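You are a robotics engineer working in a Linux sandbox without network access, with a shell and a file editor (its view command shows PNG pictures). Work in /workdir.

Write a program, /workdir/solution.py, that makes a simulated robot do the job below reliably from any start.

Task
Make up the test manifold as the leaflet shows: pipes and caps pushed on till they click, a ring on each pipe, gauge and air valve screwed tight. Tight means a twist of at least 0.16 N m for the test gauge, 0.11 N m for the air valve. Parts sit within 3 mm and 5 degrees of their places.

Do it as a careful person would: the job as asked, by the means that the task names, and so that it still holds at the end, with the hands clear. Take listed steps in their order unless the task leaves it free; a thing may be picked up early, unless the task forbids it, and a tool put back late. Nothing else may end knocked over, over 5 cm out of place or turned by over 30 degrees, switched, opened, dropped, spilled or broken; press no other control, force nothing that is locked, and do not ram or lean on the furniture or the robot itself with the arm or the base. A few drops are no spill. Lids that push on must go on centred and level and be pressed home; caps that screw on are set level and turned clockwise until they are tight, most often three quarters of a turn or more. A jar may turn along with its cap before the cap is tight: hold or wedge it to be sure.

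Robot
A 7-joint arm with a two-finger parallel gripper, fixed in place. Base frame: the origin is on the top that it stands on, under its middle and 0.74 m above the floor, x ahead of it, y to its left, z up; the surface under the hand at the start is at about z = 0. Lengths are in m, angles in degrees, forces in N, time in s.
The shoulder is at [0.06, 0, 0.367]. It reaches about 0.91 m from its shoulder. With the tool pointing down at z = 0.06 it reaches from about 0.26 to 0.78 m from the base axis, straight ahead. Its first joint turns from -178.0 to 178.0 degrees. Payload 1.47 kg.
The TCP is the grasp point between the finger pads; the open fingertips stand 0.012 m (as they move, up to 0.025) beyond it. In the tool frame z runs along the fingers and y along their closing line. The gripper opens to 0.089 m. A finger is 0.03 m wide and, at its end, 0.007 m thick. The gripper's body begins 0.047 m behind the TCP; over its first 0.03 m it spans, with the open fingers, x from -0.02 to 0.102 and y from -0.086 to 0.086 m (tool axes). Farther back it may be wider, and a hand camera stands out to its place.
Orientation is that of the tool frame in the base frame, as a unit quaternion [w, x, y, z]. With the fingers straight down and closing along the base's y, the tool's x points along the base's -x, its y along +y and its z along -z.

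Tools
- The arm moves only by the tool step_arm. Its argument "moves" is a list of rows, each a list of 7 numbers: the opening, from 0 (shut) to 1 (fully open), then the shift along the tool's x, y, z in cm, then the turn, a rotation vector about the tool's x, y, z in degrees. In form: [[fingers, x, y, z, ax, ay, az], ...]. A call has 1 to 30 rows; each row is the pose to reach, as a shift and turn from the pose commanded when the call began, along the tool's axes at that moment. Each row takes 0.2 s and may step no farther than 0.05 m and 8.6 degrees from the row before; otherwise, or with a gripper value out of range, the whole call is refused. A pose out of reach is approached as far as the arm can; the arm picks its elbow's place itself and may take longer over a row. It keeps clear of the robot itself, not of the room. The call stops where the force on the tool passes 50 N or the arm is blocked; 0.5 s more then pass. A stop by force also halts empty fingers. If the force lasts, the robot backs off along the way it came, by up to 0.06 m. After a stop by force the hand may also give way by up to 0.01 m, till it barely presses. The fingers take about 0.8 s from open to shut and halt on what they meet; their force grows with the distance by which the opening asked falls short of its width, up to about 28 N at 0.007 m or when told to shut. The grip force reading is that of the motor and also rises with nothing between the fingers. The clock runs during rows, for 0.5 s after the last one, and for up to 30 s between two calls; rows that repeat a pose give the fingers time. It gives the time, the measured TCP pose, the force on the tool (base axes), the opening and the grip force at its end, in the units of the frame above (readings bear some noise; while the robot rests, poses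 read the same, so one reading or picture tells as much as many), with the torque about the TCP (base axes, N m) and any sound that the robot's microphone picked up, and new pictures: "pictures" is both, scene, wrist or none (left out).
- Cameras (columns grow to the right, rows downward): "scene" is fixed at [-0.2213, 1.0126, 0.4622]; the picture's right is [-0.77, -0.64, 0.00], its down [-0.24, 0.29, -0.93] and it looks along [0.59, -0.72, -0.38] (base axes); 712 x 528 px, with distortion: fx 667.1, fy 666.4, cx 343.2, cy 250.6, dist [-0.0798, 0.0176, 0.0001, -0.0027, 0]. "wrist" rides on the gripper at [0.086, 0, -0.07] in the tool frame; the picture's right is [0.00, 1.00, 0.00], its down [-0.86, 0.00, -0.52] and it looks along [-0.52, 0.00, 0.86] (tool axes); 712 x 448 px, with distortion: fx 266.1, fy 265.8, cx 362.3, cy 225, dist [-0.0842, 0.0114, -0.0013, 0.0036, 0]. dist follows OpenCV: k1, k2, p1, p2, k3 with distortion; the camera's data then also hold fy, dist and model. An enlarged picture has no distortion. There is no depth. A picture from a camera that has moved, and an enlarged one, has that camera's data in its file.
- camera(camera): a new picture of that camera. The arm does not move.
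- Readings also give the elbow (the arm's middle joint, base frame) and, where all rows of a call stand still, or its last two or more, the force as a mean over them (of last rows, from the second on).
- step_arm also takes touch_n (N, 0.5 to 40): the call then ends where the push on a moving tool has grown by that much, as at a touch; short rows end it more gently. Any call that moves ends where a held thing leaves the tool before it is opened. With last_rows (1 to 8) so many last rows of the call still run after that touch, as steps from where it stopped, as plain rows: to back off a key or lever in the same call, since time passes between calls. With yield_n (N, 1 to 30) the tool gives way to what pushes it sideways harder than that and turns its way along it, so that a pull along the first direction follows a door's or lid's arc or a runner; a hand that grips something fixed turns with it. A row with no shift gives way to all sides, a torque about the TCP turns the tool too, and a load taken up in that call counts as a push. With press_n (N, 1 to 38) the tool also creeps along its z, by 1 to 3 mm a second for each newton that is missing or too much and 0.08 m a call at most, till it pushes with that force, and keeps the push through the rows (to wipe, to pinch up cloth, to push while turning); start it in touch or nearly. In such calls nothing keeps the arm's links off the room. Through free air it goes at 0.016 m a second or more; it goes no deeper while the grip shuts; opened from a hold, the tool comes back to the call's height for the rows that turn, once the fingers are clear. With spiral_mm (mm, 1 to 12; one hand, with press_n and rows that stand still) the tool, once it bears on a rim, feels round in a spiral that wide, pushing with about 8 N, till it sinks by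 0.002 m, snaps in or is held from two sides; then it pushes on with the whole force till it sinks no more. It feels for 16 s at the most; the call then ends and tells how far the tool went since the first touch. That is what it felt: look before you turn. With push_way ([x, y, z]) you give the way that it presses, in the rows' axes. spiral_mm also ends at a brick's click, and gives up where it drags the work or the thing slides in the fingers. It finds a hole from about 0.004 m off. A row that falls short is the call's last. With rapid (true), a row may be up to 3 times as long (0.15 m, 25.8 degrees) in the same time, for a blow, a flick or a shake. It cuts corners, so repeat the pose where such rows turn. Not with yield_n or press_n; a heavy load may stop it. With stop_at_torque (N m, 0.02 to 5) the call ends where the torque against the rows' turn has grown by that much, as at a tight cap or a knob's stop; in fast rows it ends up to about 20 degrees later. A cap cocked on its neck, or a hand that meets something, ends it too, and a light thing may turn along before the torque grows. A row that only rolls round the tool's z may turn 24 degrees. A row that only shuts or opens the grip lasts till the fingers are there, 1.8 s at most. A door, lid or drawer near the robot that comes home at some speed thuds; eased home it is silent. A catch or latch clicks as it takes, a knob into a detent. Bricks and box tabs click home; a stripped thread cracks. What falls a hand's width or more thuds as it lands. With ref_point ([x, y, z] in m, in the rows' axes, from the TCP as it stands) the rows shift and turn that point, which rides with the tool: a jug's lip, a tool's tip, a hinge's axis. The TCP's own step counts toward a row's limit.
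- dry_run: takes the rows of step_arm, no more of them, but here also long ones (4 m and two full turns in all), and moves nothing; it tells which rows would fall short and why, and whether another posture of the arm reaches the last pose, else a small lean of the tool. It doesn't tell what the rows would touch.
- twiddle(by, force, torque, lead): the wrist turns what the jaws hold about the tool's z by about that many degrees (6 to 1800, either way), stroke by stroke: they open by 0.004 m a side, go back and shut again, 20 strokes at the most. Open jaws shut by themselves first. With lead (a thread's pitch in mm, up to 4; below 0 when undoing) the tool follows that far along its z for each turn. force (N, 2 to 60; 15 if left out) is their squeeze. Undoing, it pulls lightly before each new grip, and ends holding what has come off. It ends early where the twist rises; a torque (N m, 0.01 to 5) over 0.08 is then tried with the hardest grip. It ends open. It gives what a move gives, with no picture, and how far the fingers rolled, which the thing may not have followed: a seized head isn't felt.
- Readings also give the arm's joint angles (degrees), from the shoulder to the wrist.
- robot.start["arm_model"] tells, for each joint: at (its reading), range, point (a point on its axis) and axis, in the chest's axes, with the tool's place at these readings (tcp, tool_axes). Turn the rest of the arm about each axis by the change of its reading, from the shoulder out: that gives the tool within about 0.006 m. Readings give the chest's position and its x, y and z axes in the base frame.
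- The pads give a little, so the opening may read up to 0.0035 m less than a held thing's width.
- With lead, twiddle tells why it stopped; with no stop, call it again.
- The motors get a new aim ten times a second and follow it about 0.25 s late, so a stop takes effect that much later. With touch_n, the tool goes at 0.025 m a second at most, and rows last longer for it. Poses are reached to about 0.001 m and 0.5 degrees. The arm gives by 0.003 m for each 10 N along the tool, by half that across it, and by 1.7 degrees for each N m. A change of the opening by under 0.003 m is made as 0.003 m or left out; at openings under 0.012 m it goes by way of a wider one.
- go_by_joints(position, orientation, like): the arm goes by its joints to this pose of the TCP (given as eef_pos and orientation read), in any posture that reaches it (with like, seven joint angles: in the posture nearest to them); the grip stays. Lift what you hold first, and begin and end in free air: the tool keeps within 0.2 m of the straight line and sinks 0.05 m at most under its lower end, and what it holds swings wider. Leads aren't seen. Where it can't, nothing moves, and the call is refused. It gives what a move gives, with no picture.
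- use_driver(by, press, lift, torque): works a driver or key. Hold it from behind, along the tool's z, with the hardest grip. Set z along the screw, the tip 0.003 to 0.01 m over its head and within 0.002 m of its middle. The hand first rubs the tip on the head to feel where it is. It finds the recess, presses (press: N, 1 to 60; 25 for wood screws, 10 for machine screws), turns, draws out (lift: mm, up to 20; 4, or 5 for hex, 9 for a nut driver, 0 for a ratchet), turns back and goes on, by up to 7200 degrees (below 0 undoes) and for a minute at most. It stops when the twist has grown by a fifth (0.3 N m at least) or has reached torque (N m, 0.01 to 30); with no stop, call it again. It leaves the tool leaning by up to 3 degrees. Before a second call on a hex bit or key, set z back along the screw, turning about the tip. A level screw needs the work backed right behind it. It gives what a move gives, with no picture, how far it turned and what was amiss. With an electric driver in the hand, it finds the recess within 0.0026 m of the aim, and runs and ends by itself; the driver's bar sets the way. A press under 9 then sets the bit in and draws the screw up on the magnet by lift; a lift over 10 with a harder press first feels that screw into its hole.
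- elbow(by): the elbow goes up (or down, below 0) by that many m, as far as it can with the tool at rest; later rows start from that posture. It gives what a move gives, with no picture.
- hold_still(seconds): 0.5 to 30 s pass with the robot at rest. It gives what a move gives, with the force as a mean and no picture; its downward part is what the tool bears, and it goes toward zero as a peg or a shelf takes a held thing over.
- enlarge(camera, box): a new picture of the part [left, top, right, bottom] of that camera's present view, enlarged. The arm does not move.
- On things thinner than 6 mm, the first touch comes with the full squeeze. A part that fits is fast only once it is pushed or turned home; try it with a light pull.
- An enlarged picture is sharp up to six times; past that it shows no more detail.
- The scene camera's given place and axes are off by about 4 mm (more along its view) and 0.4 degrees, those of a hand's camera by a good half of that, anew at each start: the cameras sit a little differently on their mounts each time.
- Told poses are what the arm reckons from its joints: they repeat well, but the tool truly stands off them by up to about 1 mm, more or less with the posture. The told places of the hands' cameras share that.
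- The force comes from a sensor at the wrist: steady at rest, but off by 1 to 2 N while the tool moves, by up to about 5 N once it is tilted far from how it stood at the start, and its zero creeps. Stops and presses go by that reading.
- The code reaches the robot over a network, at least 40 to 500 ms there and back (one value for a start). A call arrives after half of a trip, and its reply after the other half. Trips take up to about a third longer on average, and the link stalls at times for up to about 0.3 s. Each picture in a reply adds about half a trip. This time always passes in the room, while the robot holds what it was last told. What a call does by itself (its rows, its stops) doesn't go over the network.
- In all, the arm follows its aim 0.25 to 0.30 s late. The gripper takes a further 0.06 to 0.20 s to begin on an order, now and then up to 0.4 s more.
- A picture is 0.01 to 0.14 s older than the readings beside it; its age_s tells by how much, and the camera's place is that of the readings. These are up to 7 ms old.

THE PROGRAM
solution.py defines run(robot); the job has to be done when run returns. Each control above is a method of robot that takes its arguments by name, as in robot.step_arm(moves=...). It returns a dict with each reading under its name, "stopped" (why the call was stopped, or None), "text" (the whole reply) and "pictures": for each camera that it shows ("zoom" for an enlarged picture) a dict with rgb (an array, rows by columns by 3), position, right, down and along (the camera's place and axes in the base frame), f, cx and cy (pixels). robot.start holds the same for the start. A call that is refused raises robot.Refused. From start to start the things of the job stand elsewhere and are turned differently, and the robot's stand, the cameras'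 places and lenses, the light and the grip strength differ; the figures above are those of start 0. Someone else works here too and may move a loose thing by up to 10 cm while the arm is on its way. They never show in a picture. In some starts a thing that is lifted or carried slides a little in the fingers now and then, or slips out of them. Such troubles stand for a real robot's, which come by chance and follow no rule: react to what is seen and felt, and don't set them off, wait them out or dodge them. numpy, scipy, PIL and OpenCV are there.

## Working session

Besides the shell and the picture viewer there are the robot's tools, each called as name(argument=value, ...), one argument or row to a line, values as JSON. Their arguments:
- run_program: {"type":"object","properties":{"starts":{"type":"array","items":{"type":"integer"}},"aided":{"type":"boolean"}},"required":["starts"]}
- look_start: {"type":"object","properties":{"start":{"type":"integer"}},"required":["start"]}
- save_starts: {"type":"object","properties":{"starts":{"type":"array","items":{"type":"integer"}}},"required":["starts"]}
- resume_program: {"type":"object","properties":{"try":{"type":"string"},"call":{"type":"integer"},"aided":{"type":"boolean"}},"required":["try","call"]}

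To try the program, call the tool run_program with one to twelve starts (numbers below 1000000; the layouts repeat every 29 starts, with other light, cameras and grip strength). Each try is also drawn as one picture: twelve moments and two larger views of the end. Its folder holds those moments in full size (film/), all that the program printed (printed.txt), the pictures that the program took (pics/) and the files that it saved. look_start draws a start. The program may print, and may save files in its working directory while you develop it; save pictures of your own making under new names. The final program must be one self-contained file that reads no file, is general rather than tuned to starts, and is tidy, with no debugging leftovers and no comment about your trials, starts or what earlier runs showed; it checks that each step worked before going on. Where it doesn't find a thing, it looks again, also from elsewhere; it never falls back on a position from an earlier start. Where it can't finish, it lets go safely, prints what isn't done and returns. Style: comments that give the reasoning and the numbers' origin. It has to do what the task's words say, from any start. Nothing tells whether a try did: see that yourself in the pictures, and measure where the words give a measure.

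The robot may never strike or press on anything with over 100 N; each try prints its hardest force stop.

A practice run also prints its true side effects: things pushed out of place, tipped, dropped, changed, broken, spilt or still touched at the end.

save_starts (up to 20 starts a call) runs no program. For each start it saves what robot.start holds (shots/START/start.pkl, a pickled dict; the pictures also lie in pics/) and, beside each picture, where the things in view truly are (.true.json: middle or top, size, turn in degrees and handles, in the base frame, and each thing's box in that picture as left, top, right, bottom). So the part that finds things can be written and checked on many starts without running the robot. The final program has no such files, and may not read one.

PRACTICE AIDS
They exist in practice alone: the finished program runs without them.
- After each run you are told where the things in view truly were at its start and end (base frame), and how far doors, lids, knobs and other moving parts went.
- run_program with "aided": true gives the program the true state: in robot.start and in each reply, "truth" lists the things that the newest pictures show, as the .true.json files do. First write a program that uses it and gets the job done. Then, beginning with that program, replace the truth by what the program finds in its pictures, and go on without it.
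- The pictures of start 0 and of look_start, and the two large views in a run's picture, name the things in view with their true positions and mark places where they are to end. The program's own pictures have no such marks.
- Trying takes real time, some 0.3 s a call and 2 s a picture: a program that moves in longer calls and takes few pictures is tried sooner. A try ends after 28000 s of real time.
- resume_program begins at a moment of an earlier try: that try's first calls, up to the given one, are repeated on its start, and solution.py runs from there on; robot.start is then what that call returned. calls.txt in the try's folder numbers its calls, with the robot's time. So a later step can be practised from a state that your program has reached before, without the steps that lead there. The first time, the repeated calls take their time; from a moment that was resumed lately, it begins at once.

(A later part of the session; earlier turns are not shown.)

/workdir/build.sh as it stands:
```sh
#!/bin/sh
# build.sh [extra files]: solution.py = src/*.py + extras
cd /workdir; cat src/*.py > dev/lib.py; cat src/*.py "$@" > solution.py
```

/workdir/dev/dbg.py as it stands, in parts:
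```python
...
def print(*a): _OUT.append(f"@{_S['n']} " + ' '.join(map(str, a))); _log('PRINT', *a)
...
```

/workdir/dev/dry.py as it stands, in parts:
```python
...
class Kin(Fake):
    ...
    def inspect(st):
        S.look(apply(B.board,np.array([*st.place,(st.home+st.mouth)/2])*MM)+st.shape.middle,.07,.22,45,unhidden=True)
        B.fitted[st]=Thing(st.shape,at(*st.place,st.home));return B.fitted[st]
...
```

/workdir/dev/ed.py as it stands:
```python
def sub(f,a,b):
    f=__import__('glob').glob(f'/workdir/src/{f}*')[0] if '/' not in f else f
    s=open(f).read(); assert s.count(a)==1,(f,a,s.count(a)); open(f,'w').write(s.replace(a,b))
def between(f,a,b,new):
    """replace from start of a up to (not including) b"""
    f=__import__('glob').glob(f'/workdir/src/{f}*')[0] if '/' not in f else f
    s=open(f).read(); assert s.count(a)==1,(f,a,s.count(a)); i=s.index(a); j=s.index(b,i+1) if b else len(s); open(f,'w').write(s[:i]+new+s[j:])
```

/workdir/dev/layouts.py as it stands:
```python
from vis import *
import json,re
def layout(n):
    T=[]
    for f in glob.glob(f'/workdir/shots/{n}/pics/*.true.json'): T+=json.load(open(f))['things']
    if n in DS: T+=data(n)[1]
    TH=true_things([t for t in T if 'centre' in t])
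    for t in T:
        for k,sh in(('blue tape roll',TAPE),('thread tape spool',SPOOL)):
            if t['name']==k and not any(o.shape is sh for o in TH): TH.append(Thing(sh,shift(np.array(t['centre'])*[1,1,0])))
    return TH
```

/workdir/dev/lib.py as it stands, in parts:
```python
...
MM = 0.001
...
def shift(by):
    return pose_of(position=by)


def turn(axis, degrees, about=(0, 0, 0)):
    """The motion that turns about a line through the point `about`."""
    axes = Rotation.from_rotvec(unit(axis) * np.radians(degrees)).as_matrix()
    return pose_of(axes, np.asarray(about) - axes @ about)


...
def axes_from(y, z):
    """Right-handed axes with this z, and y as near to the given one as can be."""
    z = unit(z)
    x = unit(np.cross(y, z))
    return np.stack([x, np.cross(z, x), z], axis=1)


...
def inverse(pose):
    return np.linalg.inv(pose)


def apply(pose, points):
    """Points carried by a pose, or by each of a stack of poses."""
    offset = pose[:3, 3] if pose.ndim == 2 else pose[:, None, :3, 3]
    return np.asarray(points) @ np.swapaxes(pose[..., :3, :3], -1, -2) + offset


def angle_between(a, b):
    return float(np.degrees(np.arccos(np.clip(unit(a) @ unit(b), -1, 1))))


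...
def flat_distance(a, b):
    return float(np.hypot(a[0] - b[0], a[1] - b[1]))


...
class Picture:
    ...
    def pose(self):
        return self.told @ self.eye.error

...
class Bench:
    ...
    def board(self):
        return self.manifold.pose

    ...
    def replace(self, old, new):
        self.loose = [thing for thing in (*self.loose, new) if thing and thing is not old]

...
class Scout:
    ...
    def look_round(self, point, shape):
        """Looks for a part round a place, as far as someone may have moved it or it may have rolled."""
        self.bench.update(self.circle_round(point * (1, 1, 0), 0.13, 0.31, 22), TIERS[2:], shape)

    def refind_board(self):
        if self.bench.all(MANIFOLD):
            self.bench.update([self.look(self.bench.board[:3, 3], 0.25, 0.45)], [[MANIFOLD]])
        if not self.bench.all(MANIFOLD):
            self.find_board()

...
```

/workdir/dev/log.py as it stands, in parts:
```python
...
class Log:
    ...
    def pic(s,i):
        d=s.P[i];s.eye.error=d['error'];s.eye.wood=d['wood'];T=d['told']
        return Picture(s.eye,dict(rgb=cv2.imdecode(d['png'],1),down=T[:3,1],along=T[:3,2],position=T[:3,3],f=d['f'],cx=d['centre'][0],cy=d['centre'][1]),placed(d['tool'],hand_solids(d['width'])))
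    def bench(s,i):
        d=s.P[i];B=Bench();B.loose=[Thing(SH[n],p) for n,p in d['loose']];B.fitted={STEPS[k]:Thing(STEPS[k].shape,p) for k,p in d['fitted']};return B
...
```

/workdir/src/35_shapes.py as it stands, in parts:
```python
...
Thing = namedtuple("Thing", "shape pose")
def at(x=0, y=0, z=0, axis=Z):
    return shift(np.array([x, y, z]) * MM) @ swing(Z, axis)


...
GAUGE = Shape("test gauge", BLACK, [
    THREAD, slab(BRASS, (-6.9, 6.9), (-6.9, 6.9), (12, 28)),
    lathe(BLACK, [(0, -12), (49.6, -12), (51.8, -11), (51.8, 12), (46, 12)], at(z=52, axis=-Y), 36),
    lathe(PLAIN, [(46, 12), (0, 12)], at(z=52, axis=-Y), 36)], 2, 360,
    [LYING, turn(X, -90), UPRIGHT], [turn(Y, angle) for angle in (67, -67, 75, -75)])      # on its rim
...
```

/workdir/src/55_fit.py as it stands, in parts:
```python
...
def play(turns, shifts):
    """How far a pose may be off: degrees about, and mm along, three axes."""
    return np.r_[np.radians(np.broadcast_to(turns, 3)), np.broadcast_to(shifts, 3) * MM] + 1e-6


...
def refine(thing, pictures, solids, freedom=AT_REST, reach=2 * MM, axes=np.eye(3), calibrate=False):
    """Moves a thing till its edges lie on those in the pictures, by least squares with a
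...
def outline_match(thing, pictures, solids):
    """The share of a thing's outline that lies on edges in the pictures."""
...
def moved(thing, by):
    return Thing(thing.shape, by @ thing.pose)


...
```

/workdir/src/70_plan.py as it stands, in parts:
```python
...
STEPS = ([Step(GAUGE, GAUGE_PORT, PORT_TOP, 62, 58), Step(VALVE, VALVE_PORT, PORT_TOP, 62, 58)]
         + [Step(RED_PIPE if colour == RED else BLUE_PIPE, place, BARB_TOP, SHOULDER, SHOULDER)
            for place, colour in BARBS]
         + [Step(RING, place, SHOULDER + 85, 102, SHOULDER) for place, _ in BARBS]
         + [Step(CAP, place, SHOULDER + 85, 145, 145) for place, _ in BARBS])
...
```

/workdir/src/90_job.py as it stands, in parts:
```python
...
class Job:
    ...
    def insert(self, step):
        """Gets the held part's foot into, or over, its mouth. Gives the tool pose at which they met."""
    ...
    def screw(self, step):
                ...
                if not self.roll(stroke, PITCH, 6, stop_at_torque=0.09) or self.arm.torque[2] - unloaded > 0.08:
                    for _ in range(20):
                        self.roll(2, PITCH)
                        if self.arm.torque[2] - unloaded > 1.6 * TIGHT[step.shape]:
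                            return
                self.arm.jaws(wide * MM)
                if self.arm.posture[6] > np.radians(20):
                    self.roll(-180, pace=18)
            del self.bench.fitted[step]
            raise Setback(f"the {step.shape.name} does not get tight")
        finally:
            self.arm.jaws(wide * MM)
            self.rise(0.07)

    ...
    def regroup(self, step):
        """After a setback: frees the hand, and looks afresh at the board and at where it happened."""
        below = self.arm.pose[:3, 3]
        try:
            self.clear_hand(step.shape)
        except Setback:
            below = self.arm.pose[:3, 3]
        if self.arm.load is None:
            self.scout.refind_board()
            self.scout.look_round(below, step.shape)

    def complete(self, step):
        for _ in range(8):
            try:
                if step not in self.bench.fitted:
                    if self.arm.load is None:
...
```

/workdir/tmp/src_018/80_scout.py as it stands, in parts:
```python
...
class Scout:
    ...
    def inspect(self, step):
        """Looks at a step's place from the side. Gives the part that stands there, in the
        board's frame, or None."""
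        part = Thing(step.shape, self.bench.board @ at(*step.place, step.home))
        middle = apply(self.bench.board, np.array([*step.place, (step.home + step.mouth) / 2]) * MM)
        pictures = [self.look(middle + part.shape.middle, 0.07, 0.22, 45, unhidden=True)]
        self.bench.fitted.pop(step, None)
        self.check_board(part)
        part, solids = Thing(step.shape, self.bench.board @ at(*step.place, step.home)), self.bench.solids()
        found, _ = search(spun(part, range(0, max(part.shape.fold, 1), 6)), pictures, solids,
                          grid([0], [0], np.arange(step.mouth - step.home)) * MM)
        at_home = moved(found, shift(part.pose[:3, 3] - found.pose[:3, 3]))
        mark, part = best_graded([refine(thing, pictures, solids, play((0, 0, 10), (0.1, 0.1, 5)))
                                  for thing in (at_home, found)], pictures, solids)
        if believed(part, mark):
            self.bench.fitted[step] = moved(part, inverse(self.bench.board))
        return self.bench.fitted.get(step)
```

```bash
cd /workdir && export OMP_NUM_THREADS=1 OPENBLAS_NUM_THREADS=1 && PYTHONPATH=dev python - <<'E'
from ed import *
sub('80', "        del self.bench.fitted[step]\n        return None", "        self.bench.fitted.pop(step, None)\n        return None")
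sub('90', """        if self.arm.load is None:
            self.scout.refind_board()
            self.scout.look_round(below, step.shape)
""", """        if self.arm.load is None:
            self.is_home = False
            self.scout.refind_board()
            # A part that left the fingers over its place may have stayed on it.
            is_over = flat_distance(below, (self.bench.board @ at(*step.place))[:3, 3]) < 0.06
            if not (is_over and self.scout.inspect(step)):
                self.scout.look_round(below, step.shape)
""")
E
./build.sh dev/dbg.py && cat dev/inh.py | head -40; cat dev/dry.py | head -70; cat two.sh
```

```text
"""inh.py run...: redo sight_in on logged pictures"""
from log import *
import re,collections
R=collections.defaultdict(list);om=lib.outline_match
for r in sys.argv[1:]:
    L=Log(r.replace('s','_start'));mode=None
    for l in open(L.dir+'/trace.txt'):
        m=re.search(r'> sight_in \[([a-z ]+) \((-?\d+), (-?\d+)',l)
        if m: sh=SH[m[1]];step=[s for s in STEPS if s.shape is sh and s.place==(int(m[2]),int(m[3]))][0];mode=1
        m=re.search(r'\. pic (\d+)',l)
        if m and mode:
            mode=None;i=int(m[1]);p=L.pic(i);S=Scout.__new__(Scout);S.bench=L.bench(i);S.arm=L.arm;L.arm.pose=L.P[i]['tool'];S.eye=L.eye;L.eye.shoot=lambda x:p
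            held=inverse(L.P[i]['grip'][0]);O=[]
            def o(t,*a): v=om(t,*a);O.append((t,v));return v
            lib.outline_match=o
            try: P,mouth=S.sight_in(step,held)
            except Setback as e: print(r,i,e,round(O[-1][1],2));continue
            T=[t for t in L.P[i]['truth'] or [] if NAMES.get(t['name']) is sh and np.linalg.norm(apply(P,sh.middle)-t['centre'])<.03]
            for t,v in O[-2:]:
                if t.pose is P: R['part',sh.name[-5:]].append((round(float(v),2),f'{r}:{i}'))
            if O[-1][0].pose is not P: R['host',sh.name[-5:]].append((round(float(O[-1][1]),2),f'{r}:{i}'))
            if T:
                e=(T[0]['centre']-apply(P,sh.middle))*1000;tl=angle_between(P[:3,2],Z)
                if np.abs(e).max()>2 or abs(tl-T[0]['tilt'])>1.5 or tl>1.5: print(r,i,sh.name,e.round(1),'tilt',T[0]['tilt'],round(tl,1))
for k,v in sorted(R.items()): v=sorted(set(v));print(*k,len(v),*[f'{a} {b[3:]};' for a,b in v[:3]],'med',np.median([a for a,b in v]).round(2))
"""whole job with a kinematic fake robot and perfect vision: dry.py layout..."""
from log import *
from layouts import layout
import time,traceback,os
np.set_printoptions(suppress=True,linewidth=200)
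class Kin(Fake):
    def __init__(s,n):
        super().__init__(n);s.k=Kinematics(s.start);s.q=np.radians(s.start['joint angles']);s.w=FULL_OPENING;s.T=s.k.tool_poses(s.q[None])[0];s.hold=.016;s.n=0;s.tz=0
    def rep(s,stopped=None):
        x,y,z,w=Rotation.from_matrix(s.T[:3,:3]).as_quat()
        return {'orientation':[w,x,y,z],'eef_pos':s.T[:3,3],'joint angles':np.degrees(s.q),'grip_width':s.w,'contact_force':[0,0,0],'wrist_torque':[0,0,s.tz],'stopped':stopped,'text':'','heard':'snap'}
    def go_by_joints(s,position,orientation,like):
        s.n+=1;s.q=np.radians(like);s.T=s.k.tool_poses(s.q[None])[0];return s.rep()
    def step_arm(s,moves,**k):
        T0=s.T
        for m in moves[::3]+moves[-1:]:
            s.T=T0@motion(np.r_[np.radians(m[4:]),np.array(m[1:4])/100]);q,ok=s.k.solve(s.T[None],s.q[None],spare=0);s.q=q[0]
        if not ok[0]: s.job.notes.append('SHORT')
        s.w=max(m[0]*FULL_OPENING,s.hold);s.tz=int(s.w==s.hold)
        return s.rep('touch' if k.get('touch_n')==4 and s.T[2,3]>T0[2,3] else None)
def bench_of(n):
    for d in sorted(glob.glob('/workdir/runs/*/log.pkl'))[::-1]:
        if int(d.split('start')[1].split('/')[0])%29==n:
            f=d.replace('log.pkl','bench.pkl')
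            if not os.path.exists(f):
                P=pickle.load(open(d,'rb'));pickle.dump(max((p['loose'] for p in P[:16]),key=len),open(f,'wb'))
            L=[Thing(SH[a],p) for a,p in pickle.load(open(f,'rb'))]
            if len(L)>17: return L
    L=layout(n);b=[t for t in L if t.shape is MANIFOLD]
    if not b: return None
    if not any(t.shape is LEAFLET for t in L): L.append(Thing(LEAFLET,b[0].pose@at(0,283)))
    rng=np.random.default_rng(n)
    for sh,c in KIT.items():
        while sum(t.shape is sh for t in L)<c:
            R=turn(Z,rng.uniform(0,360))@sh.rests[0];P=b[0].pose@at(rng.uniform(-420,470),rng.uniform(-300,150))@shift(-apply(R,sh.corners)[:,2].min()*Z)@R
            if distance_to(STAND+solids_of(L),P[:3,3]+np.array([[0,0,.01],[0,0,.07]])).min()>.06 and np.hypot(*P[:2,3])<.78: L.append(Thing(sh,P))
    return L
def dry(n):
    L=bench_of(n)
    if not L: return
    r=Kin(n);J=Job(r);r.job=J;S=J.scout;B=J.bench;B.loose=L;B.place_peg_block();S.explored=True;J.notes=[];A=J.arm
    S.eye.shoot=lambda p:None;B.update=lambda *a:None;S.check_board=lambda *a:None
    def confirm(t):
        r.hold=A.opening-12*MM if traceback.extract_stack()[-2].name!='screw' else SCREW_HOLDS[t.shape][1]*MM
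        return t
    S.confirm=confirm
    S.sight_in=lambda st,held:(A.pose@held,apply(B.board,np.array([*st.place,st.mouth])*MM))
    def inspect(st):
        S.look(apply(B.board,np.array([*st.place,(st.home+st.mouth)/2])*MM)+st.shape.middle,.07,.22,45,unhidden=True)
        B.fitted[st]=Thing(st.shape,at(*st.place,st.home));return B.fitted[st]
    S.inspect=inspect;J.holds_fast=lambda:True
    rt=A.route
    def route(goal):
        try:
            t=time.time();R=rt(goal)
            if time.time()-t>3 or len(R)>3: J.notes.append(f'slow route {time.time()-t:.0f}s {len(R)} stops {traceback.extract_stack()[-4].name} {np.degrees(A.posture).round()} {np.degrees(goal).round()}')
            return R
        except Setback:
            P=A.kin.tool_poses(np.array([A.posture,goal]));J.notes.append(f"NOROUTE {traceback.extract_stack()[-4].name} {(P[:,:3,3]*1000).round().tolist()} gaps {(A.clearance(np.array([A.posture,goal]))*1000).round()} {np.degrees(A.posture).round()} {np.degrees(goal).round()}");raise
    A.route=route;lib.print=lambda *a:J.notes.append(a[0]) if 'clear way' not in a[0] else 0
    t0=time.time();A.nudge(max(0,.36-A.pose[2,3])*Z)
    for st in STEPS:
        try: J.complete(st)
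        except Setback as e: J.notes.append('GAVE UP '+st.shape.name);A.load=None;B.fitted[st]=Thing(st.shape,at(*st.place,st.home))
    print(n,f'{time.time()-t0:.0f}s',r.n,'joint moves',*['\n   '+x for x in list(dict.fromkeys(J.notes))[:int(os.environ.get('N',4))]],flush=True)
if __name__=='__main__':
    for n in sys.argv[1:]: dry(int(n))
#!/bin/bash
# two.sh script args...: runs script on half of the args in each of two processes
export OMP_NUM_THREADS=1 OPENBLAS_NUM_THREADS=1; s=$1; shift; a=("$@"); h=$(( (${#a[@]}+1)/2 ))
timeout ${T:-560} python $s "${a[@]:0:$h}" > tmp/a.txt 2>&1 & timeout ${T:-560} python $s "${a[@]:$h}" > tmp/b.txt 2>&1; wait; cat tmp/a.txt tmp/b.txt
```

```bash
cd /workdir && grep -n "is_over" src/90_job.py && grep -n "pop(step, None)" src/80_scout.py && ./two.sh dev/inh.py 018s1 018s3 018s5 018s9 018s16 018s10 018s11 018s12 019s13 019s14 019s15 019s17 019s19 019s20 | cut -c1-200
```

```text
285:            is_over = flat_distance(below, (self.bench.board @ at(*step.place))[:3, 3]) < 0.06
286:            if not (is_over and self.scout.inspect(step)):
196:        self.bench.fitted.pop(step, None)
018s1 135 ring [1.5 0.5 2.4] tilt 0 0.1
018s3 64 ring [ 2.3 -1.2 -0.1] tilt 0 0.1
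018s9 96 cap [ 3.3 -3.4 11.9] tilt 1 1.2
018s9 98 cap [1.6 0.3 2.1] tilt 1 1.1
018s9 99 cap [1.6 0.3 2. ] tilt 1 1.1
018s16 86 cap [ 2.  -0.1  0. ] tilt 0 0.2
018s10 21 air valve [2.4 0.3 0.4] tilt 0 0.3
018s11 60 ring [ 0.  -3.7  4.2] tilt 31 1.5
018s11 62 ring [-0.8 -4.2  4.7] tilt 31 1.1
018s11 113 ring [1.3 0.1 0.1] tilt 12 0.2
host  pipe 29 0.67 s9:45; 0.68 s5:36; 0.71 s11:36; med 0.86
host cap 32 0.89 s11:118; 0.9 s10:70; 0.91 s9:87; med 0.98
host gauge 10 0.6 s1:15; 0.63 s10:13; 0.63 s9:15; med 0.72
host ring 32 0.77 s10:60; 0.78 s5:56; 0.83 s16:56; med 0.98
host valve 7 0.68 s1:80; 0.76 s11:23; 0.81 s3:25; med 0.81
part  pipe 30 0.93 s3:43; 0.94 s3:44; 0.96 s10:35; med 0.98
part cap 33 0.57 s9:96; 0.71 s5:102; 0.73 s10:85; med 0.91
part gauge 10 0.8 s1:69; 0.81 s1:70; 0.84 s3:15; med 0.89
part ring 32 0.77 s1:130; 0.79 s9:82; 0.82 s11:58; med 0.86
part valve 7 0.8 s11:23; 0.86 s16:21; 0.87 s10:21; med 0.87
019s13 20 test gauge [-0.4  2.  -0.8] tilt 8 0.2
019s13 22 test gauge [-0.3  2.2 -0.7] tilt 8 0.2
019s13 23 test gauge [-0.5  1.7 -0.2] tilt 8 0.2
019s13 32 test gauge [-0.3  2.  -0.3] tilt 8 0.1
019s13 34 test gauge [-0.5  1.3 -1. ] tilt 8 0.5
019s13 35 test gauge [-1.   1.2 -0.5] tilt 8 0.4
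019s13 44 test gauge [1.5 0.8 0.3] tilt 8 0.3
019s13 46 test gauge [ 1.8 -0.   0.5] tilt 8 0.2
019s13 47 test gauge [ 1.4 -0.2 -0.2] tilt 8 0.2
019s13 56 test gauge [-0.7  1.8 -0.7] tilt 8 0.1
019s13 58 test gauge [-0.5  1.6 -0.5] tilt 8 0.2
019s13 59 test gauge [-0.8  1.6 -0.5] tilt 8 0.2
019s13 68 test gauge [ 0.9  0.3 -0.2] tilt 8 0.2
019s13 70 test gauge [ 1.4  0.1 -0.2] tilt 8 0.2
019s13 71 test gauge [ 0.7  0.8 -0.1] tilt 8 0.2
019s13 80 test gauge [-0.6  1.6 -0.8] tilt 8 0.3
019s13 82 test gauge [-0.5  2.1  0.1] tilt 8 0.1
019s13 83 test gauge [-0.8  1.9  0.3] tilt 8 0.1
019s13 92 test gauge [1.2 0.8 0.1] tilt 8 0.1
019s13 94 test gauge [1.6 0.1 0.1] tilt 8 0.2
019s13 95 test gauge [1.4 1.1 0.4] tilt 8 0.1
019s14 15 test gauge [-0.   0.1  1.8] tilt 0 3.7
019s14 25 test gauge [0.7 0.5 1.3] tilt 1 2.7
019s14 27 test gauge [0.1 1.  1.1] tilt 0 3.6
019s14 28 test gauge [-1.   2.8 -0.6] tilt 0 2.8
019s14 39 test gauge [-0.2  0.3  0.7] tilt 0 1.7
019s15 13 test gauge [-2.6 -2.7 -1.2] tilt 1 0.2
019s15 14 test gauge [-1.8 -2.6 -1.2] tilt 1 2.7
019s15 16 test gauge [-2.  -2.3 -1.3] tilt 0 3.9
019s15 25 test gauge [-0.9 -2.6 -0.6] tilt 0 0.3
019s15 27 test gauge [-0.3 -3.  -0.3] tilt 1 0.6
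019s15 35 air valve [ 2.   1.2 -0.8] tilt 1 0.2
019s15 37 air valve [ 3.5 -0.5 -1.2] tilt 0 0.1
019s15 46 air valve [ 1.3 -2.2 -0.6] tilt 1 0.1
019s15 48 air valve [ 2.5  0.3 -0.6] tilt 0 0.4
019s15 57 air valve [ 2.7 -0.1 -0.8] tilt 0 0.1
019s15 67 red pipe [-2.7  0.8  0.1] tilt 0 0.0
019s15 68 red pipe [-3.1  1.1 -0.3] tilt 0 0.0
019s17 13 test gauge [-0.6 -2.3 -0.1] tilt 0 0.2
019s17 15 test gauge [-1.2 -2.7 -0.2] tilt 0 2.2
019s17 24 test gauge [-1.7 -2.5  0.1] tilt 0 0.1
019s17 26 test gauge [-1.4 -2.5 -0.2] tilt 0 1.6
019s17 35 test gauge [-1.3 -2.7 -0.4] tilt 0 0.2
019s17 36 test gauge [-1.2 -2.4 -0.3] tilt 0 0.2
019s17 38 test gauge [-0.8 -4.3 -1.3] tilt 3 0.3
019s17 39 test gauge [-0.2 -4.7 -1. ] tilt 3 0.3
019s17 48 test gauge [-2.5 -1.9 -0.5] tilt 3 0.1
019s17 49 test gauge [-2.3 -1.7 -0.9] tilt 3 0.1
019s17 51 test gauge [-0.4 -2.  -0.1] tilt 0 2.1
019s17 60 test gauge [-0.9 -3.3 -0.2] tilt 0 0.1
019s17 62 test gauge [-1.  -3.1  0.4] tilt 1 0.0
019s17 73 test gauge [-1.4 -2.8  0.5] tilt 0 2.3
019s17 83 air valve [-0.2 -2.6 -0.1] tilt 1 0.1
019s17 85 air valve [-0.6 -2.6 -0.3] tilt 0 0.3
019s17 86 air valve [-0.1 -2.5 -0. ] tilt 0 0.1
019s19 17 test gauge [-3.  -0.9 -0.2] tilt 1 0.2
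019s19 26 test gauge [-2.2 -0.1 -0.4] tilt 0 0.1
019s19 28 test gauge [-2.2 -1.1 -0.5] tilt 2 0.3
019s19 49 test gauge [-2.2  0.7 -0.3] tilt 0 0.2
019s19 60 test gauge [-2.2 -0.1 -0.4] tilt 0 0.1
019s19 62 test gauge [-3.6 -1.3 -0.5] tilt 0 0.2
019s19 71 test gauge [-2.2  0.1 -0.6] tilt 0 0.2
019s19 73 test gauge [-1.4  0.1 -0.6] tilt 0 1.8
019s19 84 test gauge [-2.3 -0.9 -0.1] tilt 0 0.2
019s20 13 test gauge [0.3 0.3 0.7] tilt 0 2.1
019s20 15 test gauge [-1.6  0.8  0.3] tilt 0 3.1
019s20 16 test gauge [-2.3  1.3 -0.6] tilt 0 3.7
019s20 25 test gauge [1.  0.5 0.5] tilt 0 2.2
019s20 27 test gauge [-0.   0.3  0.6] tilt 4 3.9
019s20 28 test gauge [-0.5  1.3  0.4] tilt 0 2.1
019s20 60 air valve [-2.2 -2.3 -0.3] tilt 0 0.3
019s20 83 air valve [1.9 2.  0.2] tilt 1 0.5
019s20 84 air valve [1.3 2.5 0.2] tilt 0 0.0
host  pipe 10 0.7 s14:79; 0.74 s15:67; 0.76 s19:105; med 0.78
host cap 4 0.98 s12:95; 0.99 s12:102; 0.99 s12:88; med 0.99
host gauge 61 0.52 s12:31; 0.57 s12:32; 0.6 s17:36; med 0.67
host ring 4 0.9 s12:68; 0.99 s12:78; 1.0 s12:73; med 1.0
host valve 32 0.65 s19:94; 0.67 s19:96; 0.68 s19:97; med 0.77
part  pipe 10 0.96 s12:58; 0.96 s12:63; 0.99 s12:53; med 1.0
part cap 4 0.79 s12:88; 0.92 s12:102; 0.95 s12:95; med 0.94
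part gauge 74 0.71 s17:38; 0.75 s14:13; 0.75 s17:39; med 0.93
part ring 4 0.75 s12:73; 0.83 s12:78; 0.84 s12:68; med 0.84
part valve 32 0.73 s20:58; 0.79 s20:45; 0.8 s20:60; med 0.92
```

```bash
cd /workdir && for s in 14 15 17 20; do grep INHAND runs/019_start$s/trace.txt | grep gauge | head -8 | cut -c13-140; echo; done; cat dev/hv.py | head -30
```

```text
    INHAND test gauge true-prior [ 0.2 -0.5  1. ] true-fit [-0.6  0.3  1.5] tilt 0 fit 0 pic 13
    INHAND test gauge true-prior [-0.7  1.   1.6] true-fit [-0.7  0.7  1.5] tilt 0 fit 0 pic 15
    INHAND test gauge true-prior [-0.8  0.   1.9] true-fit [-0.4  0.1  1.8] tilt 0 fit 0 pic 16
    INHAND test gauge true-prior [-0.3  0.2  1. ] true-fit [0.3 1.1 1.2] tilt 1 fit 0 pic 25
    INHAND test gauge true-prior [ 0.3  1.1 -0.9] true-fit [-1.6  3.   0.2] tilt 0 fit 0 pic 27
    INHAND test gauge true-prior [-1.7  3.1 -0.2] true-fit [-0.9  2.6 -0.5] tilt 0 fit 0 pic 28
    INHAND test gauge true-prior [-0.1  1.   0.7] true-fit [0.4 1.6 0.8] tilt 0 fit 0 pic 37
    INHAND test gauge true-prior [-0.2  0.3 -1. ] true-fit [-1.6  1.9 -0. ] tilt 0 fit 0 pic 39

    INHAND test gauge true-prior [-1.6  0.  -1.5] true-fit [-2.6 -2.7 -1.2] tilt 1 fit 0 pic 13
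    INHAND test gauge true-prior [-2.3 -2.5 -1.1] true-fit [-2.1 -2.6 -1.2] tilt 1 fit 0 pic 14
    INHAND test gauge true-prior [-1.6 -2.7 -3.2] true-fit [-4.5 -1.8 -1.9] tilt 0 fit 0 pic 16
    INHAND test gauge true-prior [-0.6  0.2 -0.7] true-fit [-0.9 -2.6 -0.6] tilt 0 fit 0 pic 25
    INHAND test gauge true-prior [ 0.  -3.4 -2.5] true-fit [ 0.1 -3.2 -0.1] tilt 1 fit 1 pic 27

    INHAND test gauge true-prior [ 0.4 -0.1 -1.1] true-fit [-0.6 -2.3 -0.1] tilt 0 fit 0 pic 13
    INHAND test gauge true-prior [-0.8 -2.4 -1.5] true-fit [-2.4 -3.6 -0.7] tilt 0 fit 0 pic 15
    INHAND test gauge true-prior [-0.5 -0.1 -1. ] true-fit [-1.7 -2.5  0.1] tilt 0 fit 0 pic 24
    INHAND test gauge true-prior [-0.9 -2.8 -1.5] true-fit [-2.6 -3.5 -0.8] tilt 0 fit 0 pic 26
    INHAND test gauge true-prior [-0.7  0.1 -1.4] true-fit [-1.3 -2.7 -0.4] tilt 0 fit 0 pic 35
    INHAND test gauge true-prior [-1.7 -2.6 -0.1] true-fit [-1.2 -2.4 -0.3] tilt 0 fit 0 pic 36
    INHAND test gauge true-prior [-0.8 -0.9 -2.3] true-fit [-0.8 -4.3 -1.3] tilt 3 fit 0 pic 38
    INHAND test gauge true-prior [-0.9 -4.8 -0.7] true-fit [-0.2 -4.7 -1. ] tilt 3 fit 0 pic 39

    INHAND test gauge true-prior [ 0.2 -0.6 -0.8] true-fit [-1.7  0.5  0.2] tilt 0 fit 0 pic 13
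    INHAND test gauge true-prior [-2.   0.7 -0.5] true-fit [-3.1  0.9 -0. ] tilt 0 fit 0 pic 15
    INHAND test gauge true-prior [-2.8  1.5 -0.7] true-fit [-2.8  1.3 -0.7] tilt 0 fit 0 pic 16
    INHAND test gauge true-prior [ 0.7 -0.  -0.7] true-fit [-0.7  0.7  0. ] tilt 0 fit 0 pic 25
    INHAND test gauge true-prior [-0.7  1.1 -1.9] true-fit [-0.8  0.4  0.4] tilt 4 fit 4 pic 27
    INHAND test gauge true-prior [-0.7  1.4  0.4] true-fit [-0.8  1.2  0.5] tilt 0 fit 0 pic 28
    INHAND test gauge true-prior [ 0.  -0.1 -1.2] true-fit [-0.3  0.2 -1.2] tilt 0 fit 0 pic 37

"""hv.py run:i:shape ... in-hand views with fitted part (and colour map with -c)"""
from log import *
ims=[];lab=[]
for a in sys.argv[1:]:
    if a[0]=='-': continue
    r,i,s=a.split(':');i=int(i);L=Log(r.replace('s','_start'));p=L.pic(i);sh=getattr(lib,s)
    t=Thing(sh,L.P[i]['tool']@inverse(L.P[i+1]['grip'][0]));B=L.bench(i)
    im=draw(p,[t],[],scale=1.01);draw(p,B.things(),solids_of([t]),scale=1.01,im=im,col=(255,0,255));ims.append(im);lab.append(a)
    if '-c' in sys.argv: ims.append(cmap(p));lab.append(f'{colour_match(t,[p],[])[0]:.2f} {outline_match(t,[p],[]):.2f}')
n=len(ims);sheet(ims,'/workdir/tmp/a.png',2 if n<5 else 4 if '-c' in sys.argv or n>9 else 3,.75 if n<5 else .5,lab)
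```

```bash
cd /workdir && export OMP_NUM_THREADS=1 OPENBLAS_NUM_THREADS=1 && cat > tmp/g1.py <<'E'
import sys; sys.path.insert(0,'dev')
from log import *
step=STEPS[0]
for a in sys.argv[1:]:
    r,i=a.split(':');i=int(i);L=Log(r.replace('s','_start'));p=L.pic(i);B=L.bench(i)
    tool=L.P[i]['tool'];part=Thing(GAUGE,tool@inverse(L.P[i]['grip'][0]))
    mouth=apply(B.board@at(*step.place),step.mouth*MM*Z)
    axes=axes_from(tool[:3,1],(mouth-p.pose[:3,3])*(1,1,4))
    match=lambda t:outline_match(t,[p],[])
    kept=max((refine(moved(part,shift(by*MM*axes[:,0])),[p],[],play(0,(3,3,0)),axes=axes) for by in (0,-2,2)),key=match)
    o=[]
    for axis in (part.pose[:3,1],axes[:,1]):
        heart=apply(part.pose,GAUGE.heart)
        T=[refine(moved(part,turn(axis,an,heart)),[p],[],play((0,3,0),1),axes=axes_from(axis,Z)) for an in range(-12,13,4)]
        o.append(' '.join(f'{angle_between(t.pose[:3,2],Z):.0f}:{match(t):.2f}' for t in T))
    T=[t for t in L.P[i]['truth'] or [] if t['name']=='test gauge']
    print(a,'w',round(L.P[i]['grip'][1]*1000),'lean %.0f'%angle_between(tool[:3,2],-Z),'true',T and T[0]['tilt'],'kept %.2f'%match(kept),'\n   roll',o[0],'\n   swing',o[1])
E
timeout 300 python tmp/g1.py 019s14:15 019s14:25 019s15:16 019s20:13 019s20:15 019s20:27 019s17:15 019s17:38 019s13:20 019s13:44 016s5:15
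```

```text
019s14:15 w 52 lean 52 true 0 kept 0.73 
   roll 15:0.57 7:0.58 2:0.77 1:0.75 1:0.74 9:0.67 9:0.67 
   swing 9:0.65 5:0.81 5:0.83 4:0.83 4:0.84 3:0.82 10:0.55
019s14:25 w 52 lean 45 true 1 kept 0.86 
   roll 14:0.70 7:0.56 2:0.86 1:0.87 1:0.88 9:0.70 11:0.64 
   swing 10:0.85 6:0.88 5:0.87 3:0.96 2:0.96 1:0.94 6:0.71
019s15:16 w 52 lean 45 true 0 kept 0.87 
   roll 14:0.77 5:0.71 0:0.93 0:0.93 0:0.93 9:0.78 12:0.77 
   swing 13:0.88 9:0.91 4:0.97 2:0.97 2:0.96 1:0.96 7:0.82
019s20:13 w 52 lean 45 true 0 kept 0.83 
   roll 15:0.64 6:0.68 1:0.91 1:0.85 0:0.86 9:0.74 11:0.68 
   swing 12:0.76 6:0.86 4:0.92 4:0.93 3:0.92 2:0.93 1:0.91
019s20:15 w 52 lean 45 true 0 kept 0.81 
   roll 15:0.62 6:0.58 1:0.87 1:0.88 1:0.89 9:0.71 10:0.67 
   swing 9:0.81 5:0.94 4:0.95 4:0.97 3:0.98 2:0.98 2:0.95
019s20:27 w 52 lean 45 true 4 kept 0.75 
   roll 13:0.64 11:0.67 2:0.59 4:0.88 4:0.87 4:0.88 13:0.74 
   swing 15:0.77 9:0.65 6:0.67 4:0.65 4:0.67 4:0.69 2:0.78
019s17:15 w 52 lean 45 true 0 kept 0.85 
   roll 15:0.71 4:0.59 0:0.92 0:0.92 0:0.93 9:0.70 13:0.74 
   swing 12:0.68 4:0.95 2:0.97 1:0.97 1:0.97 1:0.96 1:0.96
019s17:38 w 52 lean 52 true 3 kept 0.71 
   roll 14:0.59 12:0.55 3:0.61 2:0.77 2:0.77 2:0.77 9:0.67 
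   swing 13:0.67 6:0.63 3:0.62 2:0.63 2:0.65 1:0.64 1:0.61
019s13:20 w 24 lean 67 true 8 kept 0.98 
   roll 13:0.98 8:0.97 3:0.98 0:1.00 5:0.99 7:0.98 12:0.97 
   swing 12:0.97 7:0.98 4:0.99 0:1.00 3:0.98 8:0.97 13:0.98
019s13:44 w 24 lean 67 true 8 kept 0.95 
   roll 15:0.83 12:0.76 1:0.94 2:0.95 2:0.94 3:0.95 14:0.87 
   swing 15:0.83 12:0.76 1:0.94 2:0.95 2:0.94 3:0.95 14:0.87
016s5:15 w 52 lean 45 true 8 kept 0.63 
   roll 9:0.76 9:0.96 8:0.95 8:0.88 2:0.70 7:0.78 12:0.79 
   swing 14:0.63 9:0.67 5:0.62 2:0.72 0:0.64 2:0.55 9:0.67
```

```bash
cd /workdir && export OMP_NUM_THREADS=1 OPENBLAS_NUM_THREADS=1 && PYTHONPATH=dev python - <<'E'
from ed import *
between('55', "        # The dial may roll about its own axis, or swing", "        return max(kept, *turned,", """        # The dial may roll between the pads.
        heart, axis = apply(part.pose, GAUGE.heart), part.pose[:3, 1]
        turned = [refine(moved(part, turn(axis, angle, heart)), [picture], [], play((0, 3, 0), 1),
                         axes=axes_from(axis, Z)) for angle in range(-12, 13, 4)]
""")
E
sed -n '/^def in_fingers/,/^def block_guesses/p' src/55_fit.py; cat dev/ed.py
```

```text
def in_fingers(part, picture, axes):
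    """A held part as the picture shows it; `axes` have y across the pads and z along the view.
    Only its outline counts, since brass and black things are behind it."""

    def match(thing):
        return outline_match(thing, [picture], [])

    kept = max((refine(moved(part, shift(by * MM * axes[:, 0])), [picture], [], play(0, (3, 3, 0)), axes=axes)
                for by in (0, -2, 2)), key=match)
    if part.shape is GAUGE:
        # The dial may roll between the pads.
        heart, axis = apply(part.pose, GAUGE.heart), part.pose[:3, 1]
        turned = [refine(moved(part, turn(axis, angle, heart)), [picture], [], play((0, 3, 0), 1),
                         axes=axes_from(axis, Z)) for angle in range(-12, 13, 4)]
        return max(kept, *turned, key=lambda thing: match(thing) + 0.08 * (thing is kept))
    if part.shape is RING or np.abs((kept.pose - part.pose)[:3, 3] @ axes[:, 0]) < 2 * MM and match(kept) > 0.7:
        return kept
    # It looks off by more than a pickup errs, so it may have slid down (a ring would be gone).
    slid = [refine(moved(part, shift(-drop * MM * Z)), [picture], [], play(0, (0, 3, 3)), axes=axes_from(axes[:, 1], Z))
            for drop in (3, 6, 9, 12)]
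    return max(kept, *slid, key=lambda thing: match(thing) - 0.03 * (thing is kept))


def block_guesses(picture, pixel, pixels):
def sub(f,a,b):
    f=__import__('glob').glob(f'/workdir/src/{f}*')[0] if '/' not in f else f
    s=open(f).read(); assert s.count(a)==1,(f,a,s.count(a)); open(f,'w').write(s.replace(a,b))
def between(f,a,b,new):
    """replace from start of a up to (not including) b"""
    f=__import__('glob').glob(f'/workdir/src/{f}*')[0] if '/' not in f else f
    s=open(f).read(); assert s.count(a)==1,(f,a,s.count(a)); i=s.index(a); j=s.index(b,i+1) if b else len(s); open(f,'w').write(s[:i]+new+s[j:])
```

```bash
cd /workdir && export OMP_NUM_THREADS=1 OPENBLAS_NUM_THREADS=1 && PYTHONPATH=dev python - <<'E'
from ed import *
sub('55', """    if part.shape is GAUGE:
        # The dial may roll between the pads.
        heart, axis = apply(part.pose, GAUGE.heart), part.pose[:3, 1]
        turned = [refine(moved(part, turn(axis, angle, heart)), [picture], [], play((0, 3, 0), 1),
                         axes=axes_from(axis, Z)) for angle in range(-12, 13, 4)]
        return max(kept, *turned, key=lambda thing: match(thing) + 0.08 * (thing is kept))
""", """    if part.shape is GAUGE:
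        # A dial that is held by its rim may roll between the pads.
        heart, axis = apply(part.pose, GAUGE.heart), part.pose[:3, 1]
        rolled = [refine(moved(part, turn(axis, angle, heart)), [picture], [], play((0, 3, 0), 1),
                         axes=axes_from(axis, Z)) for angle in range(-12, 13, 4) if abs(axis @ axes[:, 1]) < 0.5]
        return max([kept, *rolled], key=lambda thing: match(thing) + 0.08 * (thing is kept))
""")
E
./build.sh dev/dbg.py && cat dev/det.py | head -30 && ./two.sh dev/det.py 018s1 018s3 018s9 018s16 019s13 019s14 019s15 019s17 019s19 019s20 | cut -c1-220
```

```text
"""det.py run...: redo the survey detection and the close looks on logged pictures, compare with truth"""
from log import *
import time,re,collections
def truth(P):
    T=[]
    for p in P: T+=[t for t in p['truth'] or [] if 'centre' in t]
    return true_things(T)
for r in sys.argv[1:]:
    L=Log(r.replace('s','_start'));tr=open(L.dir+'/trace.txt').read()
    seg=tr[tr.index('> survey 0'):];seg=seg[:seg.index('> calibrate')];I=list(map(int,re.findall(r'\. pic (\d+)',seg)))
    first=int(re.search(r'\. pic (\d+)',tr[tr.index('> complete'):])[1])
    pics=[L.pic(i) for i in I];L.pic(first);B=L.bench(first);B.loose=B.all(MANIFOLD);TH=truth(L.P[:first]);C=[];oc=B.candidates
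    def cand(s,p,f): x=oc(s,p,f);C.extend(x);return x
    B.candidates=cand;t0=time.time();B.update(pics,TIERS[1:]);txt=[]
    near=lambda t,T:min([np.linalg.norm(t.pose[:3,3]-o.pose[:3,3]) for o in T if o.shape is t.shape]+[1])*1000
    for t in B.loose:
        sc=([m for m,x in C if x is t]+[1])[0];d=near(t,TH)
        if t.shape in(TAPE,SPOOL,PEG_BLOCK): d=0
        if sc<.5 and t.shape is not LEAFLET or d>(12 if t.shape is LEAFLET else 4): txt.append(f"{t.shape.name[:7]} {sc:.2f}"+(f" OFF{d:.0f}" if d>4 else ''))
    miss=[(o.shape.name,centre_of(o).round(2).tolist()) for o in TH if near(o,B.loose)>15]
    W=[(round(float(m),2),x.shape.name) for m,x in C if x.shape in KIT and min([flat_distance(centre_of(x),centre_of(o)) for o in TH if o.shape is x.shape]+[1])>.03]
    print(r,f'{time.time()-t0:.0f}s',len(B.loose),txt,'MISS',miss,'WRONG',sorted(W)[::-1][:3],flush=True)
Traceback (most recent call last):
  File "/workdir/dev/det.py", line 10, in <module>
    seg=tr[tr.index('> survey 0'):];seg=seg[:seg.index('> calibrate')];I=list(map(int,re.findall(r'\. pic (\d+)',seg)))
           ~~~~~~~~^^^^^^^^^^^^^^
ValueError: substring not found
Traceback (most recent call last):
  File "/workdir/dev/det.py", line 10, in <module>
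    seg=tr[tr.index('> survey 0'):];seg=seg[:seg.index('> calibrate')];I=list(map(int,re.findall(r'\. pic (\d+)',seg)))
           ~~~~~~~~^^^^^^^^^^^^^^
ValueError: substring not found
```

```bash
cd /workdir && sed -i "s/'> survey 0'/'> survey'/" dev/det.py && ./two.sh dev/det.py 018s1 018s3 018s9 018s16 019s13 019s14 019s15 019s17 019s19 019s20 | cut -c1-220
```

```text
018s1 25s 20 ['test ga 0.61 OFF99'] MISS [('test gauge', [0.35, -0.48, 0.01])] WRONG [(0.3, 'cap'), (0.3, 'cap'), (0.28, 'cap')]
018s3 66s 20 [] MISS [] WRONG [(0.32, 'cap'), (0.31, 'cap'), (0.3, 'cap')]
018s9 54s 20 [] MISS [] WRONG [(0.34, 'cap'), (0.33, 'cap'), (0.33, 'cap')]
018s16 26s 19 [] MISS [] WRONG [(0.35, 'cap'), (0.35, 'cap'), (0.24, 'cap')]
019s13 22s 20 ['ring 0.46'] MISS [] WRONG [(0.27, 'air valve'), (0.27, 'air valve'), (0.26, 'cap')]
019s14 36s 20 ['cap 0.45'] MISS [] WRONG [(0.32, 'cap'), (0.29, 'cap'), (0.28, 'cap')]
019s15 62s 19 ['test ga 0.49', 'air val 0.48', 'gauge b 0.48'] MISS [] WRONG [(0.27, 'cap'), (0.26, 'cap'), (0.2, 'cap')]
019s17 75s 20 [] MISS [] WRONG [(0.27, 'ring'), (0.27, 'ring'), (0.25, 'cap')]
019s19 23s 19 [] MISS [] WRONG [(0.3, 'cap'), (0.28, 'cap'), (0.27, 'cap')]
019s20 27s 20 ['spool 0.46'] MISS [] WRONG [(0.26, 'cap'), (0.26, 'air valve'), (0.25, 'cap')]
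```

```bash
cd /workdir && ./two.sh dev/dry.py 13 14 15 17 19 20 21 22 | cut -c1-220
```

```text
13 49s 91 joint moves 
   slow route 0s 4 stops insert [ 27.  -8.   1. 171.  -1.  32.  -1.] [ 43.  -9.   0. 147.  23.  40.  87.]
14 51s 84 joint moves
15 85s 72 joint moves
17 48s 83 joint moves
19 58s 85 joint moves
20 43s 77 joint moves
21 51s 87 joint moves
22 49s 92 joint moves
```

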